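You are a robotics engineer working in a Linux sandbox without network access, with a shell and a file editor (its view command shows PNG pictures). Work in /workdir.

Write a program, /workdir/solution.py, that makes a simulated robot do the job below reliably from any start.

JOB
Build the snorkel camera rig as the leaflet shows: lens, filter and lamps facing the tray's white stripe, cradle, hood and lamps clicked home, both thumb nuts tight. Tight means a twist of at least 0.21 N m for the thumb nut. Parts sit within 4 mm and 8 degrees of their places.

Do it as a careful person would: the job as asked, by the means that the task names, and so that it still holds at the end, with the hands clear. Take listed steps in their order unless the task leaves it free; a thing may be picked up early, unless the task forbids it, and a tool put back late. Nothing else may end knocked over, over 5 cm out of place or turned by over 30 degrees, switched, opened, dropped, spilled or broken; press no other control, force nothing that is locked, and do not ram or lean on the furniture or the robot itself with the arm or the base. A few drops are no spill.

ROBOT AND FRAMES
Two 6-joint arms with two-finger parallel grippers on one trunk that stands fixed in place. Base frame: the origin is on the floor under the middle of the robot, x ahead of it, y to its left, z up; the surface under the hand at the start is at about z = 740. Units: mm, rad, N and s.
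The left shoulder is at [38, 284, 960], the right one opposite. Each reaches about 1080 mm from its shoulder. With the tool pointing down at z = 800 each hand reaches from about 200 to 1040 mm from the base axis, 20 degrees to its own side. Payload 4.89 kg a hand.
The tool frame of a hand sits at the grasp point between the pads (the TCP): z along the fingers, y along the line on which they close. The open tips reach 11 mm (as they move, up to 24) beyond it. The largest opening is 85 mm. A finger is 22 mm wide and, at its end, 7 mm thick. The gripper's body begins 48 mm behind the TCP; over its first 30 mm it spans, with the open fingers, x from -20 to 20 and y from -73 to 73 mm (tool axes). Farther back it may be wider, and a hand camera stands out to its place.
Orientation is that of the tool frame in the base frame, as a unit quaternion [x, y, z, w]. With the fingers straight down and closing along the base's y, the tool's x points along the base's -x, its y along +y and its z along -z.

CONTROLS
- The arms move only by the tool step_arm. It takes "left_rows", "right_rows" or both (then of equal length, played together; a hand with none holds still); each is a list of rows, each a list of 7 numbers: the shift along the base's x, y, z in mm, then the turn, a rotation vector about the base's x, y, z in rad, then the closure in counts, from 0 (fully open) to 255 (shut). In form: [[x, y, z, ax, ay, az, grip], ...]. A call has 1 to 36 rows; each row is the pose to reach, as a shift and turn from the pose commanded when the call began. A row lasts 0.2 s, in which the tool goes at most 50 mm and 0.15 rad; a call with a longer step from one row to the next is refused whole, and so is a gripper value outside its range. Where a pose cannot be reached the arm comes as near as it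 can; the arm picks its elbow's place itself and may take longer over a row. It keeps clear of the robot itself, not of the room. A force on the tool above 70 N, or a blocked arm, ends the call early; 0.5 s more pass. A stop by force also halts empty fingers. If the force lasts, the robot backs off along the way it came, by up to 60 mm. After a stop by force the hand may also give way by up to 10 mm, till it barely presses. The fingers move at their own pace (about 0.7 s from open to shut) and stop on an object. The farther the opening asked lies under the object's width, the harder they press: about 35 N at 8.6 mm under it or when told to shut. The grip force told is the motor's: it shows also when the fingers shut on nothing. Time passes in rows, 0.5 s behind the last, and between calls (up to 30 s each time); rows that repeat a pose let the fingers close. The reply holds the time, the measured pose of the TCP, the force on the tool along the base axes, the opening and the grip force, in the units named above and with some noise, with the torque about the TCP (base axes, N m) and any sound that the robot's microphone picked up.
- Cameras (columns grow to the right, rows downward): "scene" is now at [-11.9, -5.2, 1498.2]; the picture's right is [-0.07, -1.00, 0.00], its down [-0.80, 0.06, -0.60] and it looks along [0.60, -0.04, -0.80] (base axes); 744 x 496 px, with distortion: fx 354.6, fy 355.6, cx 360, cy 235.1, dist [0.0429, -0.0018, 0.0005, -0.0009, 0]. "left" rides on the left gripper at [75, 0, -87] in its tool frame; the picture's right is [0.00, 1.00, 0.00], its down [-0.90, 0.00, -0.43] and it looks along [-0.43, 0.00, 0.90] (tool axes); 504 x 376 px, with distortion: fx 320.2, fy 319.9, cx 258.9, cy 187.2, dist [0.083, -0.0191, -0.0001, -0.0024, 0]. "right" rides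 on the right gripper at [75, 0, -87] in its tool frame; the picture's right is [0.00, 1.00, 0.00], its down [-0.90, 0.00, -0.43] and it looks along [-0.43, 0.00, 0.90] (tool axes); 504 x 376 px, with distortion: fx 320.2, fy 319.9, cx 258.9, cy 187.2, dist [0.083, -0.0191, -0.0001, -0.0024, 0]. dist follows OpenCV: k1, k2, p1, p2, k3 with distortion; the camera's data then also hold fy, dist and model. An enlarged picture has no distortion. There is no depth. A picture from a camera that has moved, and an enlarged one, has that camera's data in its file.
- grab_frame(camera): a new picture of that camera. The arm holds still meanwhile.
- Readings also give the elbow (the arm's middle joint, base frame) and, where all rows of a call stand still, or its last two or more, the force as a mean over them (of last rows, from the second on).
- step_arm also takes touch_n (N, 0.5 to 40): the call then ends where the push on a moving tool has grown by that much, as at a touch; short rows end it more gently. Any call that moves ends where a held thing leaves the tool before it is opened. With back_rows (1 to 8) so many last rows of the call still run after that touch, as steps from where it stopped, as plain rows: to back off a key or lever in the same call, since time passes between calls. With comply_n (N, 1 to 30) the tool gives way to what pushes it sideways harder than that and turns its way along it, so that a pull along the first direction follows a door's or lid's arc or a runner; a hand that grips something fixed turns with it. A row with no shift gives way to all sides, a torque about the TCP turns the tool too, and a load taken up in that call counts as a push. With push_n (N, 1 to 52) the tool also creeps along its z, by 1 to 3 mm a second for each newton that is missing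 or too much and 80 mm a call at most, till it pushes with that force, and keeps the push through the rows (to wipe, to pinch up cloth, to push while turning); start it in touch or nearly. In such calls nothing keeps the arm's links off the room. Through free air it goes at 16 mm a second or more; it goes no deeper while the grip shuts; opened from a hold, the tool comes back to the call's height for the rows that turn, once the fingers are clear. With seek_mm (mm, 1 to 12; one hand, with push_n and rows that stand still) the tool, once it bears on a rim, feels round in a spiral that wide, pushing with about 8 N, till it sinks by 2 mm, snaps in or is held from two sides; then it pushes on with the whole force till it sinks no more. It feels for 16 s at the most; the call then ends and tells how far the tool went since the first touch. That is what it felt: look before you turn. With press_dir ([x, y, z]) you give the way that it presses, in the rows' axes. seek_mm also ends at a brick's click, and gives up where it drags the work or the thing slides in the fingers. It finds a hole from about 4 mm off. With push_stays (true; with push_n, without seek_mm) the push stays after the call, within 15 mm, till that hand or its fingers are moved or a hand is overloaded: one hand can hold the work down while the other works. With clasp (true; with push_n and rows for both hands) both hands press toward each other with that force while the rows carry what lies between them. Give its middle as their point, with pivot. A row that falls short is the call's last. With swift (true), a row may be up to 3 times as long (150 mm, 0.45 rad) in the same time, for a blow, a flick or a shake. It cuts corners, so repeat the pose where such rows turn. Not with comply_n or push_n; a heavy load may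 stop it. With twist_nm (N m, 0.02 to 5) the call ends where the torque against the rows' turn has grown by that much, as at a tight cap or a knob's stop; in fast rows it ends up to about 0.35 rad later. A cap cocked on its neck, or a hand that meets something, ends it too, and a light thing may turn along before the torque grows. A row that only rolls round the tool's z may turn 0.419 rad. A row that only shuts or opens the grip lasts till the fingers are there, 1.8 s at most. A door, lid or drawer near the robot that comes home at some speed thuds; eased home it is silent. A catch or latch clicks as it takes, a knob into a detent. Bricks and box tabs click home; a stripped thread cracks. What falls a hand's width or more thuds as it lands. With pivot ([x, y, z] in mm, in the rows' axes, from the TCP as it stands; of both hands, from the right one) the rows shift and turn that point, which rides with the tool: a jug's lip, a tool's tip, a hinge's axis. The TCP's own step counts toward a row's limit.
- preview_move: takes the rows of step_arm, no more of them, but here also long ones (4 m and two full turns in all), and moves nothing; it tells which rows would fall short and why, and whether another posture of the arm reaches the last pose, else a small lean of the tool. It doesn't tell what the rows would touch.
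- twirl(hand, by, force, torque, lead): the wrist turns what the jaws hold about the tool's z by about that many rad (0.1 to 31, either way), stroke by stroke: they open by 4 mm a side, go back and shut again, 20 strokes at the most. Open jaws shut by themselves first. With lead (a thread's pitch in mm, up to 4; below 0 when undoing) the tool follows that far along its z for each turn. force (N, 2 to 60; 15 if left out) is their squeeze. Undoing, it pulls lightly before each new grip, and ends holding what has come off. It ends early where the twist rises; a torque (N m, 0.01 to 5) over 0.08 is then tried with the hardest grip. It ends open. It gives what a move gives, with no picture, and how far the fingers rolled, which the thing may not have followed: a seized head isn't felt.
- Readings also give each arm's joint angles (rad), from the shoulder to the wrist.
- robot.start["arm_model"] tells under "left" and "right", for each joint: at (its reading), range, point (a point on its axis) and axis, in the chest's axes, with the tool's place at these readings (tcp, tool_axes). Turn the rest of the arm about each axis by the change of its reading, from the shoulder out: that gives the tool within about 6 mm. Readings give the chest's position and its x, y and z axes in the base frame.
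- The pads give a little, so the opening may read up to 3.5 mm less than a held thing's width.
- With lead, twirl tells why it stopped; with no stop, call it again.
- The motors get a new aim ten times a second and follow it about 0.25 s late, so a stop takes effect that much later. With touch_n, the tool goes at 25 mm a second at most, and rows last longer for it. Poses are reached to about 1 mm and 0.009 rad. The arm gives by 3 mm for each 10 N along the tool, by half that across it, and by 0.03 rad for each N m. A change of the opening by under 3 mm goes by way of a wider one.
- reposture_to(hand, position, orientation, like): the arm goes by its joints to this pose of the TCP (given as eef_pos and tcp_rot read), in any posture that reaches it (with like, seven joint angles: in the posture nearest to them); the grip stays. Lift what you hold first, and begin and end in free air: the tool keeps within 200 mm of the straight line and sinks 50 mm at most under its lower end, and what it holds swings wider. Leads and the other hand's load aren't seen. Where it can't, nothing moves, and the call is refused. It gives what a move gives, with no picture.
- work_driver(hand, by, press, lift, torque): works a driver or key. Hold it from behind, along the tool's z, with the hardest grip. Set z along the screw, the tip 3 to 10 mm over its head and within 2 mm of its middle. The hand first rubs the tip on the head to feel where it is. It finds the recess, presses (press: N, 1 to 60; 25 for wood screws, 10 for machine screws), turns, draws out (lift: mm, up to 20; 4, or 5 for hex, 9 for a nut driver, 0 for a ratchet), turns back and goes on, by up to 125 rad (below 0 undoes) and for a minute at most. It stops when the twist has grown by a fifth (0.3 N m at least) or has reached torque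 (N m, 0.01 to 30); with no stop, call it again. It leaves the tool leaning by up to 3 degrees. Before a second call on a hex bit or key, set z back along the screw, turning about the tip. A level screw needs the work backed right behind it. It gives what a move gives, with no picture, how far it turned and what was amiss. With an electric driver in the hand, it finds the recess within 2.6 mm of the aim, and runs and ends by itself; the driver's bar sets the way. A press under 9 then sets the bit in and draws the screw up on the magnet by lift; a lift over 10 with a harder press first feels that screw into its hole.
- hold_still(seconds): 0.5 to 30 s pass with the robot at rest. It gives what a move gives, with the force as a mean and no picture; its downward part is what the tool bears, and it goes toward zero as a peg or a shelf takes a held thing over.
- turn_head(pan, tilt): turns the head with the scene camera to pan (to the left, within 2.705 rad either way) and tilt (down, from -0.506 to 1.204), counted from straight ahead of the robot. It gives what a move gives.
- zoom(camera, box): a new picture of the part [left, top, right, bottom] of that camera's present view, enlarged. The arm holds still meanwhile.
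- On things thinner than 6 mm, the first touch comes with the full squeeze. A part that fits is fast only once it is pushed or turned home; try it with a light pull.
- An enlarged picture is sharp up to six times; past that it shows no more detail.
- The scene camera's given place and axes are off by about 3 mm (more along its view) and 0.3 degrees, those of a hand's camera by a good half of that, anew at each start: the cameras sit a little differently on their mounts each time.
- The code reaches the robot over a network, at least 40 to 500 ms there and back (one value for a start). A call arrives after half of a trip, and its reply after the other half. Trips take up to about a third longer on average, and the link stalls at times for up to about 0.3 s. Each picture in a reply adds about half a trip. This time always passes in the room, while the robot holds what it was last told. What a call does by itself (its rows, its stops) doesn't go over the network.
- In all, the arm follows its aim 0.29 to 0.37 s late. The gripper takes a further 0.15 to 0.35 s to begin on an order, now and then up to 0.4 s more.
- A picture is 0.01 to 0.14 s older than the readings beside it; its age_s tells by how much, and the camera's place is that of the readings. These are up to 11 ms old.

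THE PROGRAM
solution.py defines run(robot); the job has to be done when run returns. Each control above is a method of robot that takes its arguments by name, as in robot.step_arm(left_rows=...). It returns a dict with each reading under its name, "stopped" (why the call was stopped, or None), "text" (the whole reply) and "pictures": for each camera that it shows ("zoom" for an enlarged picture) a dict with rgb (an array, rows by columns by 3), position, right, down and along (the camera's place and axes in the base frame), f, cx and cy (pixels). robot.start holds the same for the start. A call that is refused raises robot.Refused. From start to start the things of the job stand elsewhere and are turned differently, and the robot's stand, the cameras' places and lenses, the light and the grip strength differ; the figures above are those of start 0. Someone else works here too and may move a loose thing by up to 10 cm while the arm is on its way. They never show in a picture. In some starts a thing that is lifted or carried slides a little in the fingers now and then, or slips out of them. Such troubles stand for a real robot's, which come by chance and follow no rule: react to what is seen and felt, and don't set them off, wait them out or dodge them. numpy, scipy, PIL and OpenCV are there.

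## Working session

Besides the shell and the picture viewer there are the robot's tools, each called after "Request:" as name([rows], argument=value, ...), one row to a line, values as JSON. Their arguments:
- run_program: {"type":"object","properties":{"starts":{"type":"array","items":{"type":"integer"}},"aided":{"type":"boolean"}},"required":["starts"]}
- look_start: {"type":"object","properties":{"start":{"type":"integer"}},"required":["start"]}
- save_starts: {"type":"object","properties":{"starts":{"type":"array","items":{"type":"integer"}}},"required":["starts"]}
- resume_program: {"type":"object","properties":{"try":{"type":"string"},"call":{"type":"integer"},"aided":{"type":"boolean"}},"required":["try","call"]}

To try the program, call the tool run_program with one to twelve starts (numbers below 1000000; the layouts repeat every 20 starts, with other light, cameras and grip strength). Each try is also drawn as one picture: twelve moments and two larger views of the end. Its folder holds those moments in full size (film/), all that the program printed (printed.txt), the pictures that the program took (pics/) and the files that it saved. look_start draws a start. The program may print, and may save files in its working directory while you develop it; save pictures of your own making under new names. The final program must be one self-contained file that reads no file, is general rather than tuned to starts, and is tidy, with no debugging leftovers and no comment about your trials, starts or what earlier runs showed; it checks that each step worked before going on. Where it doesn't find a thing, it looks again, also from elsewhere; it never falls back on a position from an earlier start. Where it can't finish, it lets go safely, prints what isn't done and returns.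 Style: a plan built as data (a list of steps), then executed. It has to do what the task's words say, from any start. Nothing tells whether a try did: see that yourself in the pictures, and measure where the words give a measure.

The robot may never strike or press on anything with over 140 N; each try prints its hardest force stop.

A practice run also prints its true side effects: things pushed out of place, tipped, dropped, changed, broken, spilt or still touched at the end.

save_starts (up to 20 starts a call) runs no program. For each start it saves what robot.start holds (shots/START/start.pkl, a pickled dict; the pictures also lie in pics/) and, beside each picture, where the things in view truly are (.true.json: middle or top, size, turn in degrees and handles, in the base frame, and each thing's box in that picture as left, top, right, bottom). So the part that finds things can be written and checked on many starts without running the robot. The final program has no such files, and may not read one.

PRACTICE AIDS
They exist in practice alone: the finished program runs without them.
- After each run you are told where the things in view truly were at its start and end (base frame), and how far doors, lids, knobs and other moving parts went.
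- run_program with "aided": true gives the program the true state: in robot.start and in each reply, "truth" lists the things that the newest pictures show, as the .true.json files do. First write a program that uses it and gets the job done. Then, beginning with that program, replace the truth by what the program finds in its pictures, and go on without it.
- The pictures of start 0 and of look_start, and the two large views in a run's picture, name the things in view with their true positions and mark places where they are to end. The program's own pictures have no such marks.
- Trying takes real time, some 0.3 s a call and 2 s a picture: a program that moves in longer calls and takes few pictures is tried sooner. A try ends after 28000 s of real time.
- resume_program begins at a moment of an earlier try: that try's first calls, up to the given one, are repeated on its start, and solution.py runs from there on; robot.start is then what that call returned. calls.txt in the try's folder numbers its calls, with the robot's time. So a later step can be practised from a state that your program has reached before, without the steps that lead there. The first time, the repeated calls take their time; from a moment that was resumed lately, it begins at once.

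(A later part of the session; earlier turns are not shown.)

```bash
cd /workdir && cat src/70_work.py
```

```text
# ----------------------------------------------------------------------------
# Handling the parts
# ----------------------------------------------------------------------------

RUN_UP = 8.0    # how far behind a part the fingers come down to push it


@dataclass
class Choice:
    effort: float
    hand: Hand = None
    grasp: Grasp = None
    place: np.ndarray = None    # the part's pose, of those that are the same to it, that the grasp refers to


def least(choices):
    return min(choices, key=lambda choice: choice.effort, default=Choice(np.inf))


def direct(picks, puts):
    """The best of the picks whose hand and grasp also serve for putting the part down."""
    return least(replace(picks[key], effort=picks[key].effort + puts[key].effort) for key in picks if key in puts)


class Handler:
    """Picks parts up, carries them and sets them down."""

    def __init__(self, robot):
        self.link, self.world = Link(robot), World()
        self.hands = [Hand(self.link, self.world, side) for side in SIDES]
        self.sight = Sight(self.link, self.world, self.hands)
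        self.attempts = Counter()   # how often each hand and grasp were used in vain

    def reaches(self, part, place, rise=0.0, seating=False):
        """For each hand and grasp, the handiest way to work at the part when it has this pose."""
        choices = {}
        for hand in self.hands:
            space = Space(hand.side, self.world, part)
            for grasp in GRASPS[part.kind]:
                if grasp.seats or not seating:
                    openings = (grasp.parting, grasp.width) if seating else (grasp.opening,)
                    effort, turned = handiest(space, part.kind, [place], inverse(grasp.tool), rise, openings)
                    if effort < np.inf:
                        choices[hand, grasp] = Choice(effort + grasp.cost + max(self.attempts[hand, grasp] - 1, 0), hand, grasp, turned)
        return choices

    def approach(self, hand, part, goal):
        hand.move(goal, 10, touch_n=7)
        if hand.place[2, 3] > goal[2, 3] + 3:
            raise Trouble(f"the fingers met something on their way down to the {part.kind}")

    def pick(self, part, choice):
        """Closes a hand on a part."""
        hand, grasp = choice.hand, choice.grasp
        self.attempts[hand, grasp] += 1
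        load = (part.shape, inverse(grasp.tool))
        part.put(choice.place, part.carrier)
        space = Space(hand.side, self.world, part)
        goal = part.place @ grasp.tool
        roomy = [opening for opening in grasp.opening + np.array([4, 10]) if opening <= 85 and space.room(goal, opening) > 3]
        hand.opening = max(roomy, default=grasp.opening)
        above = space.hover(goal, 0, grasp.opening, load)
        self.sight.make_way(hand)
        hand.travel(above)
        self.sight.locate_part(hand, part)
        goal = part.place @ grasp.tool
        if (norm(part.place[:3, 3] - choice.place[:3, 3]) > 20
                or Space(hand.side, self.world, part).effort(goal, 0, [grasp.opening], load) == np.inf):
            raise Trouble(f"the {part.kind} has moved")

        depth = part.shape.top(part.place) - self.world.level - space.height(goal, hand.opening)
        near = shifted(goal, (depth + 8) * way_out(goal))
        hand.go(shifted(near, (above[2, 3] - near[2, 3]) * Z))
        self.approach(hand, part, near)
        self.sight.confirm(hand, part.carrier or part)
        goal = part.place @ grasp.tool
        self.approach(hand, part, goal)
        hand.follow([goal])
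        hand.grip(0)
        if not grasp.narrowest < hand.width < grasp.opening - 3:
            hand.grip(max(hand.width + 8, grasp.parting))
            raise Trouble(f"the fingers did not close on the {part.kind}")
        # The pads centre the part between them and square it up.
        off = inverse(hand.place) @ goal
        part.put(hand.place @ pose(off[:3, 3] * (1, 0, 1), turn_between(np.eye(4), off) * Y) @ load[1], hand)
        hand.grasp = grasp

    def bring(self, hand, places, rise):
        """Carries the held part to a hover over the handiest of these poses; gives that pose, and whether the hold showed."""
        part = hand.held
        hand.rise()
        for _ in range(3):
            held, space = part.local, hand.space
            effort, place = handiest(space, part.kind, places, held, rise, [hand.grasp.parting])
            if effort == np.inf:
                raise Trouble(f"the {hand.side} hand can't put the {part.kind} there")
            hand.travel(space.hover(place @ inverse(held), rise, *hand.bulk))
            shown = self.sight.measure_hold(hand)
            if distance_moved(part.shape, held, part.local) < 5:
                break
        return place, shown

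    def lower(self, hand, place, rims, wiggle=0.0):
        """Lowers the held part towards a pose until it bears on something other than a rim."""
        part, goal, seat = hand.held, place @ inverse(hand.held.local), place[2, 3]
        rims = [self.world.level + rim for rim in rims]
        hand.go(shifted(goal, (hand.place[2, 3] - goal[2, 3]) * Z))
        ends = [rim + above for rim in rims for above in (7, 3)] + [seat - 4]
        self.link.heard, rubbed = "", np.inf
        while True:
            heights = [part.place[2, 3]]
            end = max([end for end in ends if end < heights[0] - 2.5], default=seat - 4)
            while heights[-1] > end:
                slow = any(-8 < heights[-1] - rim < 7 for rim in rims + [seat])
                heights.append(max(heights[-1] - (2 if slow else 5), end))
            turns = [sum(wiggle * np.sin(np.pi / 4 * np.clip(rim - height, 0, 8)) for rim in rims) for height in heights]
            poses = [shifted(goal, (height - seat) * Z) @ pose(turn=turn * Z) for height, turn in zip(heights, turns)]
            if not hand.follow(poses[1:], touch_n=5) and end > seat and part.place[2, 3] < heights[0] - 1:
                continue
            height = part.place[2, 3]
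            caught = [rim for rim in rims if abs(rim - height) < 2.3]
            if "snap" in self.link.heard or height < seat + 1.5 or height > rubbed - 2:
                return
            if caught:
                rims.remove(caught[0])
                hand.press(6, seek_mm=2.5)
                if not seat + 1.5 < part.place[2, 3] < caught[0] - 2.3:
                    return
            else:
                rubbed = height
            goal = shifted(goal, (part.place - place)[:3, 3] * (1, 1, 0))

    def let_go(self, hand, place, carrier=None):
        part = hand.held
        part.put(place, carrier)
        part.doubt, part.upset = 0 if carrier else Thing.doubt, not carrier and place[2, 2] < 0.99
        hand.grip(hand.grasp.parting)

    def set_down(self, hand, places, carrier=None):
        """Sets the held part down in one of these poses, on the table or in the stand."""
        place, _ = self.bring(hand, places, 0)
        self.lower(hand, place, [carrier.shape.high[2]] if carrier else [])
        self.let_go(hand, place, carrier)
        hand.rise(30)

    def put_away(self, hand):
        """Sets the held part down as near to upright as its hold allows."""
        part, stand = hand.held, self.world.stand
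        hand.rise()
        if part.kind == "filter" and self.sight.face(hand, stand.place[:3, 3], 220, Posture(hand.side, hand.place).swing):
            with suppress(Trouble):
                self.sight.locate(hand, stand)
        lowest = shifted(part.place, -hand.space.height(hand.place, *hand.bulk) * Z)
        as_it_is = [shifted(lowest, (spot - apply(lowest, part.shape.middle)) * (1, 1, 0)) for spot in self.world.free_spots(part, 9)]
        for places, carrier in [*self.world.rests(part), (as_it_is, None)]:
            if handiest(hand.space, part.kind, places, part.local, 0, [hand.grasp.parting])[0] < np.inf:
                self.set_down(hand, places, carrier)
                part.question()
                return
        raise Trouble(f"there is no place for the {part.kind}")

    def relay(self, part, picks, seatings):
        """Moves a part to where it can be picked up for its seat; tells whether there is such a place."""
        options, (places, carrier) = [], next(self.world.rests(part))
        for place in places:
            there = self.reaches(part, place)
            pick = direct(picks, there)
            options.append((pick.effort + direct(there, seatings).effort, pick, place))
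        effort, pick, place = min(options, key=lambda option: option[0], default=(np.inf, None, None))
        if effort < np.inf:
            self.pick(part, pick)
            self.set_down(pick.hand, [place], carrier)
        return effort < np.inf

    def makeshift_picks(self, part, place):
        """The ways to pick up a part that lies anyhow, the best first."""
        picks, grasps = [], makeshift_grasps(part.kind, place)
        for hand in self.hands:
            space = Space(hand.side, self.world, part)
            for grasp in grasps:
                effort = space.effort(place @ grasp.tool, 0, [grasp.opening], (part.shape, inverse(grasp.tool)))
                if effort < np.inf:
                    picks.append(Choice(effort + grasp.cost, hand, grasp, place))
        return sorted(picks, key=lambda pick: pick.effort)

    def salvage(self, part):
        """Picks a part up as it lies and sets it down in the open, as near to upright as can be; tells whether it could."""
        picks = self.makeshift_picks(part, part.place)
        spaces = {hand: Space(hand.side, self.world, part) for hand in self.hands}
        # After attempts in vain, chance has a say, so that the same one is not made over and over.
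        chance = np.random.default_rng(self.attempts[part]).random(len(picks)) * self.attempts[part] / 2
        for places, _ in self.world.rests(part):
            options = []
            for pick, luck in zip(picks, chance):
                grasp = pick.grasp
                effort, _ = handiest(spaces[pick.hand], part.kind, places, inverse(grasp.tool), 0, [grasp.parting, grasp.width])
                if effort < np.inf:
                    options.append(replace(pick, effort=pick.effort + effort + luck))
                if len(options) == 8:
                    break
            if options:
                self.attempts[part] += 1
                self.pick(part, least(options))
                self.put_away(least(options).hand)
                return True
        return False

    def pushers(self, part, way):
        """Poses of shut fingers just behind a part that is to be pushed this way, low enough not to tip it."""
        shape, place, fingers = part.shape, part.place, jaws(0)
        middle, bottom, top = apply(place, shape.middle), shape.bottom(place), shape.top(place)
        behind = ((middle - apply(place, shape.corners)) @ way).max()
        heights = [height for height in (2.5, 17, 21) if height < min(top - bottom - 4, behind + 3)]
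        for height, turn, tilt in itertools.product(heights, ALL_ROUND[::6], (0, 0.35, -0.35, 0.65)):
            T = tool_pose((0, 0, 0), np.arctan2(way[1], way[0]) + turn, tilt)
            T = shifted(T, middle - apply(T, fingertip(0) * Z))
            T = shifted(T, (bottom + height - fingers.bottom(T)) * Z)
            points = apply(T, fingers.points)
            ahead = (points - middle) @ way
            if ahead[points[:, 2] < top + 3].max() < ahead[points[:, 2] < bottom + behind + 12].max(initial=-np.inf) + 1:
                yield shifted(T, -(ahead[points[:, 2] < top + 3].max() + behind + RUN_UP) * way)

    def shove(self, part):
        """Pushes a part along one of its axes to where it can be picked up; tells whether it could."""
        shape, place, options = part.shape, part.place, []
        spaces = {hand: Space(hand.side, self.world, part) for hand in self.hands}
        gap = partial(spaces[self.hands[0]].gap, shape)
        for axis in np.vstack([place[:3, :3].T, -place[:3, :3].T]):
            way = unit(axis * (1, 1, 0))
            starts = [(spaces[hand].effort(T, 0, [0], None) + 3 * (1 + T[2, 2]), hand, T)
                      for T in (self.pushers(part, way) if abs(axis[2]) < 0.5 else []) for hand in self.hands]
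            for distance in range(20, 201, 20):
                there = shifted(place, distance * way)
                starts = [(effort, hand, T) for effort, hand, T in starts
                          if effort < np.inf and spaces[hand].room(shifted(T, (distance + RUN_UP) * way), 0) > 0.3]
                if not starts or gap(there) < min(gap(place), 3) - 1.5 or self.world.inland(apply(there, shape.corners)).min() < 10:
                    break
                there_effort = least(self.makeshift_picks(part, there)).effort + distance / 150
                options += [(effort + there_effort, hand, T, distance, way) for effort, hand, T in starts]
                if there_effort < 2.5:
                    break
        effort, hand, start, distance, way = min(options, key=lambda option: option[0], default=[np.inf] * 5)
        if effort < np.inf:
            part.question()
            self.sight.make_way(hand)
            hand.grip(0)
            hand.travel(hand.space.hover(start, 0, 0))
            self.approach(hand, part, start)
            hand.move(shifted(start, (distance + RUN_UP) * way), 5, touch_n=12)
            part.put(shifted(place, max((hand.place - start)[:3, 3] @ way - RUN_UP, 0) * way))
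            part.question()
            hand.go(shifted(hand.place, -RUN_UP * way))
            hand.rise()
        return effort < np.inf
```

```bash
cd /workdir && cat src/75_build.py src/80_plan.py src/41_grasps.py
```

```text
# ----------------------------------------------------------------------------
# Building
# ----------------------------------------------------------------------------

OVER_RIM = 28.0     # how far over its first rim a part is brought before it is lined up
BY_RELAY = 25.0     # the effort that is counted for setting a part down on the way
TIGHT = 0.3         # N m


@dataclass(frozen=True)
class Step:
    kind: str
    seats: tuple    # in the tray's frame; every part faces the same way as the tray
    rims: tuple     # heights at which the part may catch on its way down
    finish: str     # "rest", "slide", "click" or "screw"
    holder: str = ""        # the mounted part that has the seat, if it has play on the tray
    wiggle: float = 0.0     # the turn to and fro that helps a long part's far end over a rim

    def rise(self, seat):
        return self.rims[0] - seat[2] + OVER_RIM


class Builder(Handler):
    """Carries out the steps of a plan."""

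    # The ways to finish: each tells whether the held part, lowered towards this pose, is home.

    def rest(self, hand, place):
        if 2 < hand.held.place[2, 3] - place[2, 3] < 7:
            hand.press(8)
        return abs(hand.held.place[2, 3] - place[2, 3]) < 3.2

    def slide(self, hand, place):
        """A ring that is well down its post goes the rest of the way by itself."""
        return self.rest(hand, place) or hand.held.place[2, 3] < place[2, 3] + 20

    def click(self, hand, place):
        for force in (10, 20):
            if "snap" not in self.link.heard and hand.held.place[2, 3] < place[2, 3] + 17:
                hand.press(force)
        return "snap" in self.link.heard or (self.rest(hand, place) and hand.tug())

    def screw(self, hand, place):
        nut = hand.held
        if nut.place[2, 3] > place[2, 3] + 12:
            return False
        hand.press(4)
        on_axis = shifted(place, (nut.place[2, 3] - place[2, 3]) * Z) @ hand.grasp.tool
        self.let_go(hand, nut.place, self.world.tray)
        hand.centre(on_axis, 0.4)
        for _ in range(7):
            stopped = self.link.call("twirl", hand=hand.side, by=22, force=15, torque=TIGHT, lead=1.0)["stopped"]
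            hand.opening = max(hand.width, hand.grasp.parting)
            if stopped and "torque" in stopped:
                return True
        raise Stuck("a nut does not get tight")

    def finish(self, hand, step, place, local):
        """Brings the held part home, lets go and sees that it is seated; False if it is still in the hand."""
        part, tray = hand.held, self.world.tray
        if not getattr(self, step.finish)(hand, place):
            hand.rise()
            return False
        if hand.held:
            self.let_go(hand, part.place, tray)
        part.local = local
        hand.rise(30)
        if not self.sight.is_seated(hand, part):
            part.put(part.place)
            part.upset = True
            part.question()
            raise Trouble(f"the {part.kind} doesn't show at its seat")
        self.attempts.clear()
        self.world.caution = 1.0
        return True

    def seat(self, hand, step, seat):
        """Carries the held part to its seat and mounts it there."""
        tray = self.world.tray
        holder = next((thing for thing in self.world.carried_by(tray) if thing.kind == step.holder), None)
        for _ in range(3):
            place, shown = self.bring(hand, [tray.place @ pose(seat)], step.rise(seat))
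            if not shown:
                raise Trouble(f"the {step.kind} doesn't show in the {hand.side} hand")
            local, seen = inverse(tray.place) @ place, self.sight.aim(hand, holder)
            if seen is not None:
                self.lower(hand, seen @ local, step.rims, step.wiggle)
                if self.finish(hand, step, seen @ local, local):
                    return
            self.sight.measure_tray(hand)
        raise Trouble(f"the {step.kind} does not go onto its seat")

    def seatings(self, part, step, seat):
        return self.reaches(part, self.world.tray.place @ pose(seat), step.rise(seat), True)

    def free_seats(self, step):
        taken = [part.local[:3, 3] for part in self.world.carried_by(self.world.tray) if part.kind == step.kind]
        return [seat for seat in step.seats if all(norm(seat - place) > 20 for place in taken)]

    def resume(self, part, step):
        """Takes hold of a part that lies on its seat, or nearly, and mounts it; tells whether it lay so."""
        local = inverse(self.world.tray.place) @ part.place
        turns = SAME.get(part.kind, (0, np.pi) if part.kind in SLOTS else (0,))
        for seat in self.free_seats(step):
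            off = local[:3, 3] - seat
            if norm(off[:2]) < 3.5 and off[2] < 12 and local[2, 2] > 0.99 and abs(wrap(heading(local) + turns)).min() < 0.14:
                choice = least(self.seatings(part, step, seat).values())
                if choice.hand:
                    self.pick(part, replace(choice, place=shifted(choice.place, max(off[2], 0) * Z)))
                    self.link.heard = ""
                    if not self.finish(choice.hand, step, choice.place, inverse(self.world.tray.place) @ choice.place):
                        self.seat(choice.hand, step, seat)
                    return True
        return False

    def choose(self, step):
        """Which part goes to which seat next, with the ways to pick it up and those to seat it."""
        parts, seats = self.world.loose(step.kind), self.free_seats(step)
        picks = {part: self.reaches(part, part.place) for part in parts}
        seatings = {seat: self.seatings(parts[0], step, seat) for seat in seats}
        efforts = {(part, seat): direct(picks[part], seatings[seat]).effort for part in parts for seat in seats}
        pairs = min((list(zip(order, seats)) for order in itertools.permutations(parts)),
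                    key=lambda pairs: sum(min(efforts[pair], BY_RELAY) for pair in pairs))
        part, seat = min(pairs, key=efforts.get)
        return part, seat, picks[part], seatings[seat]

    def work_free(self, part):
        """Moves a part that has no way to its seat as it lies; tells whether it could."""
        return not part.carrier and (self.salvage(part) or (self.world.caution <= 0 and self.shove(part)))

    def advance(self, step):
        """Mounts one part of this step or brings one nearer to that; tells whether there was a way."""
        for part in self.world.loose(step.kind):
            if part.leads or part.place is None:
                self.sight.find_part(part)
            if part.upset:
                return self.resume(part, step) or self.work_free(part)
            if part.kind not in SAME and not part.carrier and not part.studied:
                self.sight.study(part)
        part, seat, picks, seatings = self.choose(step)
        choice = direct(picks, seatings)
        if choice.effort > BY_RELAY:
            return self.relay(part, picks, seatings) if picks else self.work_free(part)
        self.pick(part, choice)
        self.seat(choice.hand, step, seat)
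        return True

    def prepare(self):
        self.sight.calibrate(self.sight.survey())

    def free(self, hand):
        if hand.held:
            self.put_away(hand)
        hand.rise()

    def recover(self):
        """Gets the hands empty and clear, and finds everything anew."""
        for hand in self.hands:
            self.free(hand)
        self.sight.survey()
        self.sight.measure_tray(self.sight.nearer_hand(self.world.tray.place))

    def do(self, step):
        troubles = 0
        for _ in range(24):
            if not self.free_seats(step) or troubles > 5 or self.world.caution < -1:
                break
            try:
                for part in self.world.loose(step.kind) if troubles > 1 else []:
                    part.question()
                if troubles:
                    self.recover()
                if not self.advance(step):
                    self.world.caution -= 1
                troubles = 0
            except Trouble as trouble:
                print(f"{step.kind}: {trouble}")
                troubles += 1
        if self.free_seats(step):
            raise Stuck(f"found no way to mount the {step.kind}")

    def withdraw(self):
        for hand in self.hands:
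            with suppress(Trouble):
                self.free(hand)
            with suppress(Trouble):
                hand.park()
# ----------------------------------------------------------------------------
# The plan, in the leaflet's order
# ----------------------------------------------------------------------------

def on_posts(kind, height, finish="slide"):
    return Step(kind, tuple((x, 0, height) for x in both(POST_X)), tuple(rim for rim in POST_RIMS if rim > height), finish)


POST_RIMS = (POST_TOP, 136.0)   # the post's end, and the shoulder under its thread
PLAN = [
    Step("cradle", ((0, 0, DECK),), (18.6,), "click"),
    Step("camera", ((-6.5, 0, 24),), (38,), "rest"),
    Step("insert", ((32.3, 0, 24),), (38,), "rest"),
    Step("hood", ((0, 0, 24),), (66, 38), "click"),
    Step("filter", ((RAIL_X, -26.4, 29),), (72.7, 66), "rest", holder="hood"),
    on_posts("weight", DECK),
    on_posts("grip", 26),
    Step("bar", ((0, 0, 98),), POST_RIMS, "rest", wiggle=0.018),
    on_posts("float", 108),
    on_posts("nut", 136, "screw"),
    on_posts("lamp", 155, "click"),
]


def run(robot):
    builder, left = Builder(robot), list(PLAN)
    try:
        builder.prepare()
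        while left:
            builder.do(left[0])
            print("done:", left.pop(0).kind)
    except Exception as trouble:
        print(f"stopped: {trouble}. Not done: {', '.join(step.kind for step in left)}")
    finally:
        builder.withdraw()
# ----------------------------------------------------------------------------
# Grasps
# ----------------------------------------------------------------------------

@dataclass(frozen=True, eq=False)
class Grasp:
    tool: np.ndarray    # the tool's pose in the part's frame
    width: float
    play: float         # least gap between each open finger and the part
    cost: float
    seats: bool         # whether the part can be seated from this grasp

    @property
    def opening(self):
        return self.width + 2 * self.play

    @property
    def narrowest(self):
        """The least opening at which the part may be taken to be held."""
        return max(self.width - 5 if self.seats else 0.7 * self.width, self.width / 2)

    @property
    def parting(self):
        """The opening at which the part is let go."""
        return self.width + 8 if self.seats else self.opening + 2


def pinch(width, floor, yaws, tilts, at=(0, 0), play=3, cost=0.0, seats=True):
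    """Grasps with the pads' lowest corner at the height `floor`; yaws and tilts in degrees, the best tilt first."""
    grasps = []
    for yaw, tilt in itertools.product(np.radians(yaws), np.radians(tilts)):
        side = 1 if tilt <= 0 else -1
        T = tool_pose((0, 0, 0), yaw, tilt)
        corner = (*at, floor) - pose(turn=yaw * Z)[:3, 0] * side * 11 * np.cos(tilt) * (1 - abs(tilt) / (np.pi / 4))
        T = shifted(T, corner - apply(T, (11 * side, 0, fingertip(width))))
        grasps.append(Grasp(T, width, play, cost + 2.5 * abs(tilt - np.radians(tilts[0])), seats))
    return grasps


ACROSS_X, ACROSS_Y, TILTS = (90, -90), (0, 180), (0, 15, -15, 30, -30, -39)
GRASPS = {
    "cradle": pinch(39.6, 11.5, ACROSS_Y, TILTS),
    "camera": pinch(58.4, 20, ACROSS_X, TILTS) + pinch(30.1, 20, ACROSS_Y, TILTS, (0, 0.55), cost=1, seats=False),
    "insert": pinch(31.2, 24, ACROSS_Y, TILTS, (3, 0)),
    "hood": pinch(47.4, 28, ACROSS_Y, (0, 10, -10), (RAIL_X, 0))
    + pinch(54.8, 20, ACROSS_Y, (-30, -20), (RAIL_X, -3.6), cost=1, seats=False),
    "filter": pinch(3, 46.5, ACROSS_Y, TILTS, play=7),
    "weight": pinch(42, 1.5, (0,), (-39,)) + pinch(42, 1.5, (0,), (0, -20), seats=False),
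    "grip": pinch(29, 46, (0,), (-39,)) + pinch(29, 46, (0,), (0, -20), seats=False),
    "bar": pinch(28, 1.5, (180,), (0, 12, -12), (50, 0)) + pinch(28, 1.5, (180,), (0, 12, -12), (75, 0), cost=1)
    + pinch(28, 1.5, (0,), (0, -20, -35), cost=1, seats=False),
    "float": pinch(52, 8, (0,), (0, -20, -39)),
    "nut": pinch(30, 1.5, (0,), (0,)) + pinch(30, 1.5, (0,), (-20, -39), cost=1, seats=False),
    "lamp": pinch(35.6, 24, ACROSS_X, TILTS) + pinch(46, 20, ACROSS_Y, TILTS, (0, -2), cost=1, seats=False),
}


def makeshift_grasps(kind, place):
    """Grasps across each axis of a part that lies anyhow, from all slants."""
    shape, grasps = SHAPES[kind], []
    floor = shape.bottom(place) + min(shape.half.min() - 3, 1.2)    # for a thin part the tips slide on the table
    spins = ALL_ROUND[:6] if kind in ROUND else [0]
    aims = np.outer((0, -60, 60, -110, 110), X) if kind == "bar" else np.outer((0, -0.5, 0.5), shape.half * Z)
    for spin, turn, slant, aim in itertools.product(spins, CUBE_TURNS.as_rotvec(), ALL_ROUND[:6], aims):
        T = place @ pose(shape.middle + aim, spin * Z) @ pose(turn=turn) @ pose(turn=slant * Y)
        across = apply(inverse(T) @ place, shape.corners)[:, 1]
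        if T[2, 2] > -0.45 or abs(T[2, 1]) > (0.14 if kind in ROUND else 0.72) or np.ptp(across) > 72:
            continue
        width = np.ptp(across)
        T = T @ pose((0, (across.min() + across.max()) / 2, 7 - fingertip(width)))
        T = shifted(T, max(floor - jaws(round(width)).bottom(T), 0) * way_out(T))
        points = apply(inverse(T) @ place, shape.cloud)
        touched = points[(abs(points[:, 0]) < 11) & (abs(points[:, 2] - fingertip(width) + 19) < 19), 1]
        if len(touched) and np.ptp(touched) > 0.75 * width and hand_shape(round(width + 4)).distance(points).min() > 0:
            T = T @ pose((touched.min() + touched.max()) / 2 * Y)
            cost = norm(apply(inverse(T) @ place, shape.middle) - (fingertip(width) - 7) * Z) / 30 + 1 + T[2, 2] + 2 * abs(T[2, 1])
            grasps.append(Grasp(inverse(place) @ T, np.ptp(touched), width - np.ptp(touched) + 3, cost, False))
    return grasps


def way_out(T):
    """The steepest way up along the pads of a tool, for each mm of height."""
    return (Z - T[2, 1] * T[:3, 1]) / (1 - T[2, 1] ** 2)


def handiest(space, kind, places, held, rise, openings):
    """Of these poses of a part and those that are the same to it, the best for a hand that holds it so, with the effort."""
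    places = [place @ pose(turn=turn * Z) for place in places for turn in SAME.get(kind, (0,))]
    options = [(space.effort(T @ inverse(held), rise, openings, (SHAPES[kind], held)), T) for T in places]
    return min(options, key=lambda option: option[0], default=(np.inf, None))
```

```bash
cd /workdir && cat src/40_world.py src/50_hand.py
```

```text
# ----------------------------------------------------------------------------
# What is known of the table, and the room that it leaves to the arms
# ----------------------------------------------------------------------------

CLEAR = 15.0    # least gap to any thing on the way
SAG = 10.0      # more room under a load, which may slide down in the fingers
CRUISE = 85.0   # least height over the table on the way


@dataclass(eq=False)
class Thing:
    kind: str
    local: np.ndarray = None    # its pose in its carrier's frame; None while it is not found
    carrier: object = None      # the stand, the tray or a hand; None for the table
    doubt: float = 3.0          # how much extra room it is given
    studied: bool = False       # whether a close look has told which way it faces
    upset: bool = False         # whether it lies otherwise than upright on the table or in its slot
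    leads: tuple = ()           # points round which to look for it, while it is in question how it lies

    @property
    def shape(self):
        return SHAPES[self.kind]

    @property
    def place(self):
        if self.carrier is None:
            return self.local
        return None if self.carrier.place is None else self.carrier.place @ self.local

    def put(self, place, carrier=None):
        self.carrier, self.local = carrier, place if carrier is None else inverse(carrier.place) @ place

    def question(self):
        if self.place is not None:
            self.leads = (apply(self.place, self.shape.middle), *self.leads)


class World:
    def __init__(self):
        self.level = 740.0
        self.caution = 1.0      # the share of each thing's doubt that is kept clear
        self.outline = ConvexHull(grid((450, 800), (-450, 450))).equations
        self.leaflet, self.tray, self.stand = Thing("leaflet", doubt=4), Thing("tray"), Thing("stand", doubt=0)
        loose = ["hood", "cradle", "camera"] + [kind for kind in ("lamp", "float", "grip", "weight", "nut") for _ in range(2)]
        self.things = [self.leaflet, self.tray, Thing("bar"), self.stand, *map(Thing, loose),
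                       *[Thing(kind, slot, self.stand, 0) for kind, slot in SLOTS.items()]]

    def known(self, *but):
        return [thing for thing in self.things if thing.place is not None and thing not in but]

    def carried_by(self, carrier):
        return [thing for thing in self.things if thing.carrier is carrier]

    def loose(self, kind):
        return [thing for thing in self.things if thing.kind == kind and thing.carrier is not self.tray]

    def whole(self, thing):
        """The shape of a thing with all that it carries."""
        extra = [solid.moved(part.local) for part in self.carried_by(thing) for solid in part.shape.solids]
        return Shape(*thing.shape.solids, *extra) if extra else thing.shape

    def inland(self, points):
        """How far inside the table's edge these points lie."""
        return -(points[:, :2] @ self.outline[:, :2].T + self.outline[:, 2]).max(1)

    def clearance(self, part):
        """A function that tells how far points lie, in the plane, from all but this part and from the table's edge."""
        taken = cKDTree(np.vstack([apply(thing.place, thing.shape.cloud) for thing in self.known(part)]
                                  + [lead for thing in self.things if thing is not part for lead in thing.leads])[:, :2])
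        return lambda points: np.minimum(taken.query(points[:, :2])[0], self.inland(points))

    def free_spots(self, part, count):
        """Open places on the table, those in easy reach of both hands first."""
        spots = grid(np.arange(380, 800, 30.0), np.arange(-390, 391, 30.0), [self.level])
        free = self.clearance(part)(spots)
        cost, chosen = norm(spots[:, :2] - (540, 0)) - 4 * free.clip(None, part.shape.radius + 80), []
        for _ in range(count):
            chosen.append(spots[cost.argmin()])
            cost[norm(spots - chosen[-1]) < 70] = np.inf
        return chosen

    def slots(self, part):
        """The poses that a part can have in the stand."""
        return [self.stand.place @ SLOTS[part.kind] @ pose(turn=turn * Z) for turn in (0, np.pi) if part.kind in SLOTS]

    def rests(self, part):
        """Gives lists of poses in which a part can be left, with their carrier: upright first, then on an end or a side."""
        shape, spots, clearance = part.shape, self.free_spots(part, 5), self.clearance(part)
        if part.kind == "filter":
            yield self.slots(part), self.stand
        upright = [0 * X, 2 * X] if part.kind in REVERSIBLE and part.upset else [0 * X]
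        for quarter_turns in [upright] if part.kind in ROUND else [upright, [Y, -Y], [X, -X], [2 * X]]:
            lying = [pose(turn=turn * np.pi / 2) @ pose(-shape.middle) for turn in quarter_turns]
            half = abs(lying[0][:3, :3]) @ shape.half
            if half[:2].min() > 0.15 * half[2]:
                yaws = [0] if part.kind in ROUND else ALL_ROUND[::3]
                places = [pose(spot + half[2] * Z, yaw * Z) @ T for spot in spots for yaw in yaws for T in lying]
                yield [T for T in places if clearance(apply(T, shape.cloud[::7])).min() > 20], None


def glide(side, A, B, step=45.0, turn=0.14):
    """Poses from A (left out) to B along a straight line, turning the way that the wrist allows."""
    first, last = Posture(side, A), Posture(side, B)
    roughly = last.roll + last.swing - first.roll - first.swing
    spin = roughly + wrap(np.arctan2(*B[1::-1, 1]) - np.arctan2(*A[1::-1, 1]) - roughly)
    rest = turn_between(A, pose(turn=-spin * Z) @ B)
    count = int(max(norm(B[:3, 3] - A[:3, 3]) / step, np.hypot(abs(spin) + abs(rest[2]), norm(rest[:2])) / turn)) + 1
    poses = []
    for share in np.arange(1, count + 1) / count:
        T = pose(turn=share * spin * Z) @ pose(turn=share * rest) @ A
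        T[:3, 3] = A[:3, 3] + share * (B[:3, 3] - A[:3, 3])
        poses.append(T)
    return poses


class Space:
    """Tells where one hand can be, with the thing that it holds, if any, as (shape, pose in the tool frame)."""

    def __init__(self, side, world, *but):
        self.side, self.level = side, world.level
        self.clouds = [(apply(thing.place, thing.shape.cloud), world.caution * thing.doubt) for thing in world.known(*but)]
        self.lows = np.array([points.min(0) for points, _ in self.clouds]).reshape(-1, 3)
        self.highs = np.array([points.max(0) for points, _ in self.clouds]).reshape(-1, 3)

    def near(self, corners, reach):
        """The points and doubts of the things that may come within a reach of the box round these corners."""
        apart = np.maximum(self.lows - corners.max(0), corners.min(0) - self.highs).max(1)
        return [self.clouds[k] for k in np.flatnonzero(apart < reach)]

    def gap(self, shape, T):
        gaps, back = [30], inverse(T)
        for points, doubt in self.near(apply(T, shape.corners), 35):
            local = apply(back, points)
            local = local[(abs(local - shape.middle) < shape.half + 35).all(1)]
            if len(local):
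                gaps.append(shape.distance(local).min() - doubt)
        return min(gaps)

    def room(self, T, opening, load=None):
        """The least gap between the hand and the things, up to 30 mm; under zero if the arm can't be there."""
        posture = Posture(self.side, T)
        if posture.spare < 0:
            return posture.spare
        gaps = [self.gap(hand_shape(round(opening)), T), apply(T, LENS_BOX.corners)[:, 2].min() - self.level - 5]
        if load:
            gaps.append(self.gap(load[0], shifted(T @ load[1], -SAG * Z)))
        for a, b, radius in posture.limbs:
            gaps.append(min(a[2], b[2]) - radius - self.level - 10)
            for points, doubt in self.near(np.array([a, b]), radius + 35):
                out = points - a
                out -= (out @ (b - a) / norm(b - a) ** 2).clip(0, 1)[:, None] * (b - a)
                gaps.append(norm(out).min() - doubt - radius)
        return min(gaps)

    def height(self, T, opening, load=None):
        bottom = hand_shape(round(opening)).bottom(T)
        return (min(bottom, load[0].bottom(T @ load[1])) if load else bottom) - self.level

    def hover(self, T, rise, opening, load=None):
        """The lowest pose, at least that far over T, from which the hand may travel; None if there is none."""
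        rise = max(rise, CRUISE - self.height(T, opening, load))
        for above in (shifted(T, (rise + more) * Z) for more in range(0, 141, 15)):
            if self.room(above, opening) < 0:
                break
            if self.room(above, opening, load) >= CLEAR:
                return above
        return None

    def effort(self, T, rise, openings, load):
        """How awkward it is to come straight down to T and to work there; infinite if it can't be done."""
        if T[2, 2] > -0.45 or self.height(T, min(openings)) < -2:
            return np.inf
        opening, room = max(openings), min(self.room(T, opening) for opening in openings)
        above = self.hover(T, rise, opening, load) if room > 0.3 else None
        if above is None:
            return np.inf
        room = min(room, *[self.room(T + share * (above - T), opening) for share in (0.15, 0.35, 0.65)])
        spare = min(Posture(self.side, T).spare, Posture(self.side, above).spare)
        return 8 / (min(room, 25) + 3) + 25 / (spare + 10) + 0.1 * abs(Posture(self.side, T).roll) if room > 0.3 else np.inf

    def route(self, start, goal, opening, load=None):
        """The corners of a free way from start to goal."""
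        ends = (start, goal)
        gap = max(min(CLEAR, *[self.room(T, opening, load) for T in ends]) - 3, 0)
        height = min(CRUISE, *[self.height(T, opening, load) for T in ends]) - 3

        def free(A, B):
            return all(self.room(T, opening, load) >= gap and self.height(T, opening, load) >= height
                       for T in glide(self.side, A, B, 25, 0.12))

        def raised(T, top, inward):
            towards = unit(np.array([60 - T[0, 3], 420 * SIDES[self.side] - T[1, 3], 0]))
            return shifted(T, max(top - T[2, 3], 0) * Z + inward * towards)

        if free(start, goal):
            return [goal]
        for inward, top in itertools.product((0, 50, 130, -80), self.level + np.array([200, 250, 300, 370])):
            A, B = (raised(T, top, inward) for T in ends)
            middle = (A[:3, 3] + B[:3, 3]) / 2
            detours = [[]] + [[frame(middle, *T[:3, :3].T) for T in ends]]
            for corners in ([A, *detour, B, goal] for detour in detours):
                if all(map(free, [start] + corners, corners)):
                    return [T for before, T in zip([start] + corners, corners) if not np.allclose(before, T)]
        raise Trouble(f"the {self.side} hand has no free way")

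    def vantage(self, target, distance, yaw, tilt, opening, load=None):
        """A pose from which the hand's camera faces the target, about as asked; None if there is none."""
        changes = grid(np.radians(np.arange(-180, 180, 20)), (0, -0.25, -0.5), (0, 40, 90, 160))
        for turn, dip, farther in changes[np.argsort(abs(changes) @ (1, 1.5, 0.005), kind="stable")]:
            T = tool_pose(target, yaw + turn, max(tilt + dip, -0.7))
            T = shifted(T, target - apply(T @ LENS_MOUNT, (distance + farther) * Z))
            if (Posture(self.side, T).spare > 15 and self.height(T, opening, load) >= CRUISE
                    and self.room(T, opening, load) >= 25):
                return T
        return None
# ----------------------------------------------------------------------------
# The hands
# ----------------------------------------------------------------------------

class Link:
    """The robot, with its newest readings."""

    def __init__(self, robot):
        self.robot, self.readings, self.heard = robot, dict(robot.start), ""

    def call(self, control, **arguments):
        try:
            reply = getattr(self.robot, control)(**arguments)
        except self.robot.Refused as refusal:
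            raise Trouble(f"{control} was refused: {refusal}") from refusal
        self.readings.update(reply)
        self.heard += " " + str(reply.get("heard", ""))
        return reply

    def zoom(self, camera, low, high):
        """An enlarged picture of what the camera sees between these slopes (right and down over along)."""
        lens = self.robot.start["pictures"][camera]
        box = (np.array([low, high]) * lens["f"] + (lens["cx"], lens["cy"])).clip(0, lens["rgb"].shape[1::-1])
        return self.call("zoom", camera=camera, box=[round(edge) for edge in box.flat])["pictures"]["zoom"]


class Hand:
    def __init__(self, link, world, side):
        self.link, self.world, self.side = link, world, side
        self.opening = 85.0         # as last asked
        self.grasp = None
        self.mount = np.eye(4)      # the camera's true pose in the frame of its told one
        self.offset = np.zeros(3)   # from this arm's idea of the base frame to the one that both share
        self.biases = []            # of the TCP's readings, against the camera's told places
        self.slack = np.zeros(3)    # from the TCP to its commanded place: the joints move in small jumps
        self.stops = 0              # how many readings that is the mean of

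    @property
    def reading(self):
        readings = self.link.readings
        return pose(readings[self.side + "_eef_pos"], Rotation.from_quat(readings[self.side + "_tcp_rot"]).as_rotvec())

    @property
    def place(self):
        return shifted(self.reading, self.offset + (np.mean(self.biases[-8:], 0) if self.biases else 0))

    @property
    def width(self):
        return self.link.readings[self.side + "_gripper_width"]

    @property
    def held(self):
        return next(iter(self.world.carried_by(self)), None)

    @property
    def bulk(self):
        """The opening and the load, as a Space takes them."""
        return (self.width, (self.held.shape, self.held.local)) if self.held else (max(self.width, self.opening), None)

    @property
    def space(self):
        return Space(self.side, self.world, self.held)

    def follow(self, poses, **options):
        """Takes the tool through these poses; tells whether something stopped it."""
        closure = int(np.clip(round(255 * (1 - self.opening / 85)), 0, 255))
        while poses:
            here = shifted(self.place, self.slack)
            count = 36 if all(norm(turn_between(here, T)) < 2.8 for T in poses[:36]) else 18
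            now, poses = poses[:count], poses[count:]
            rows = [[*map(float, T[:3, 3] - here[:3, 3]), *map(float, turn_between(here, T)), closure] for T in now]
            stopped = self.link.call("step_arm", **{self.side + "_rows": rows}, **options)["stopped"]
            miss = (now[-1] - self.place)[:3, 3] * (1, 1, 0)
            steady = norm(rows[-1][:3]) < 60 and norm(miss) < 2.5 and "seek_mm" not in options
            self.stops = min(self.stops + 1, 4) if steady else 0
            self.slack = miss * (1 - 1 / max(self.stops, 1))
            self.check_hold()
            if stopped:
                return True
        return False

    def check_hold(self):
        part = self.held
        if part and self.width < 0.6 * self.grasp.width:
            part.put(shifted(part.place, (self.world.level - part.place[2, 3]) * Z))
            part.question()
            part.put(None)
            raise Trouble(f"the {part.kind} is no longer in the {self.side} hand")

    def move(self, goal, step=45.0, rest=0, **options):
        return self.follow(glide(self.side, self.place, goal, step) + [goal] * rest, **options)

    def go(self, goal, step=45.0):
        """A straight move through free air."""
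        for _ in range(2):
            if self.move(goal, step, rest=1):
                break
            if norm(self.place[:3, 3] - goal[:3, 3]) < 6 and norm(turn_between(self.place, goal)) < 0.05:
                return
        raise Trouble(f"the {self.side} hand did not get to its goal")

    def travel(self, goal):
        for corner in self.space.route(self.place, goal, *self.bulk):
            self.go(corner)

    def centre(self, goal, tolerance):
        """Repeats a small move until the TCP stands that near to the goal's vertical."""
        for _ in range(8):
            self.stops, self.slack = 0, np.zeros(3)
            self.follow([goal])
            if norm((self.place - goal)[:2, 3]) < tolerance:
                return

    def stay(self, rows=1, **options):
        return self.follow([shifted(self.place, self.slack)] * rows, **options)

    def grip(self, opening):
        self.opening = opening
        self.stay()

    def press(self, force, **options):
        """Pushes straight down; with seek_mm it feels round for the way in."""
        self.stay(3 if options else 10, push_n=force, press_dir=[0, 0, -1], **options)

    def tug(self):
        """Pulls up lightly; tells whether the held part is fast."""
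        return self.move(shifted(self.place, 6 * Z), 0.8, touch_n=4)

    def rise(self, by=0.0):
        """Straight up, to where the hand may travel."""
        space, goal = self.space, shifted(self.place, by * Z)
        while ((space.height(goal, *self.bulk) < CRUISE or space.room(goal, *self.bulk) < CLEAR)
               and Posture(self.side, shifted(goal, 10 * Z)).spare > 0):
            goal = shifted(goal, 10 * Z)
        if goal[2, 3] > self.place[2, 3]:
            self.go(goal, 25)

    def park(self):
        goal = tool_pose((400, 600 * SIDES[self.side], 1080), 0)
        if not np.allclose(self.place, goal, atol=np.array([0.1, 0.1, 0.1, 20])):
            self.travel(goal)

    def look(self, points=None):
        """A view from the hand's camera: all of it, or the part round these points."""
        low, high = np.array([-1.0, -1.0]), np.array([1.0, 1.0])
        if points is not None:
            local = apply(inverse(self.place @ LENS_MOUNT), points)
            slopes = (local[:, :2] / local[:, 2:].clip(1)).clip((-0.75, -0.57), (0.75, 0.57))
            half = max(*(np.ptp(slopes, axis=0) / 2 + 0.08) / (4, 3), 0.07) * np.array([4, 3])
            low, high = (slopes.min(0) + slopes.max(0)) / 2 + [-half, half]
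        view = View(self.link.zoom(self.side, low, high), self.mount)
        self.biases.append((view.told @ inverse(LENS_MOUNT) - self.reading)[:3, 3])
        view.camera = shifted(view.camera, self.offset)
        view.fixtures = [(jaws(round(self.width)), self.place)]
        return view
```

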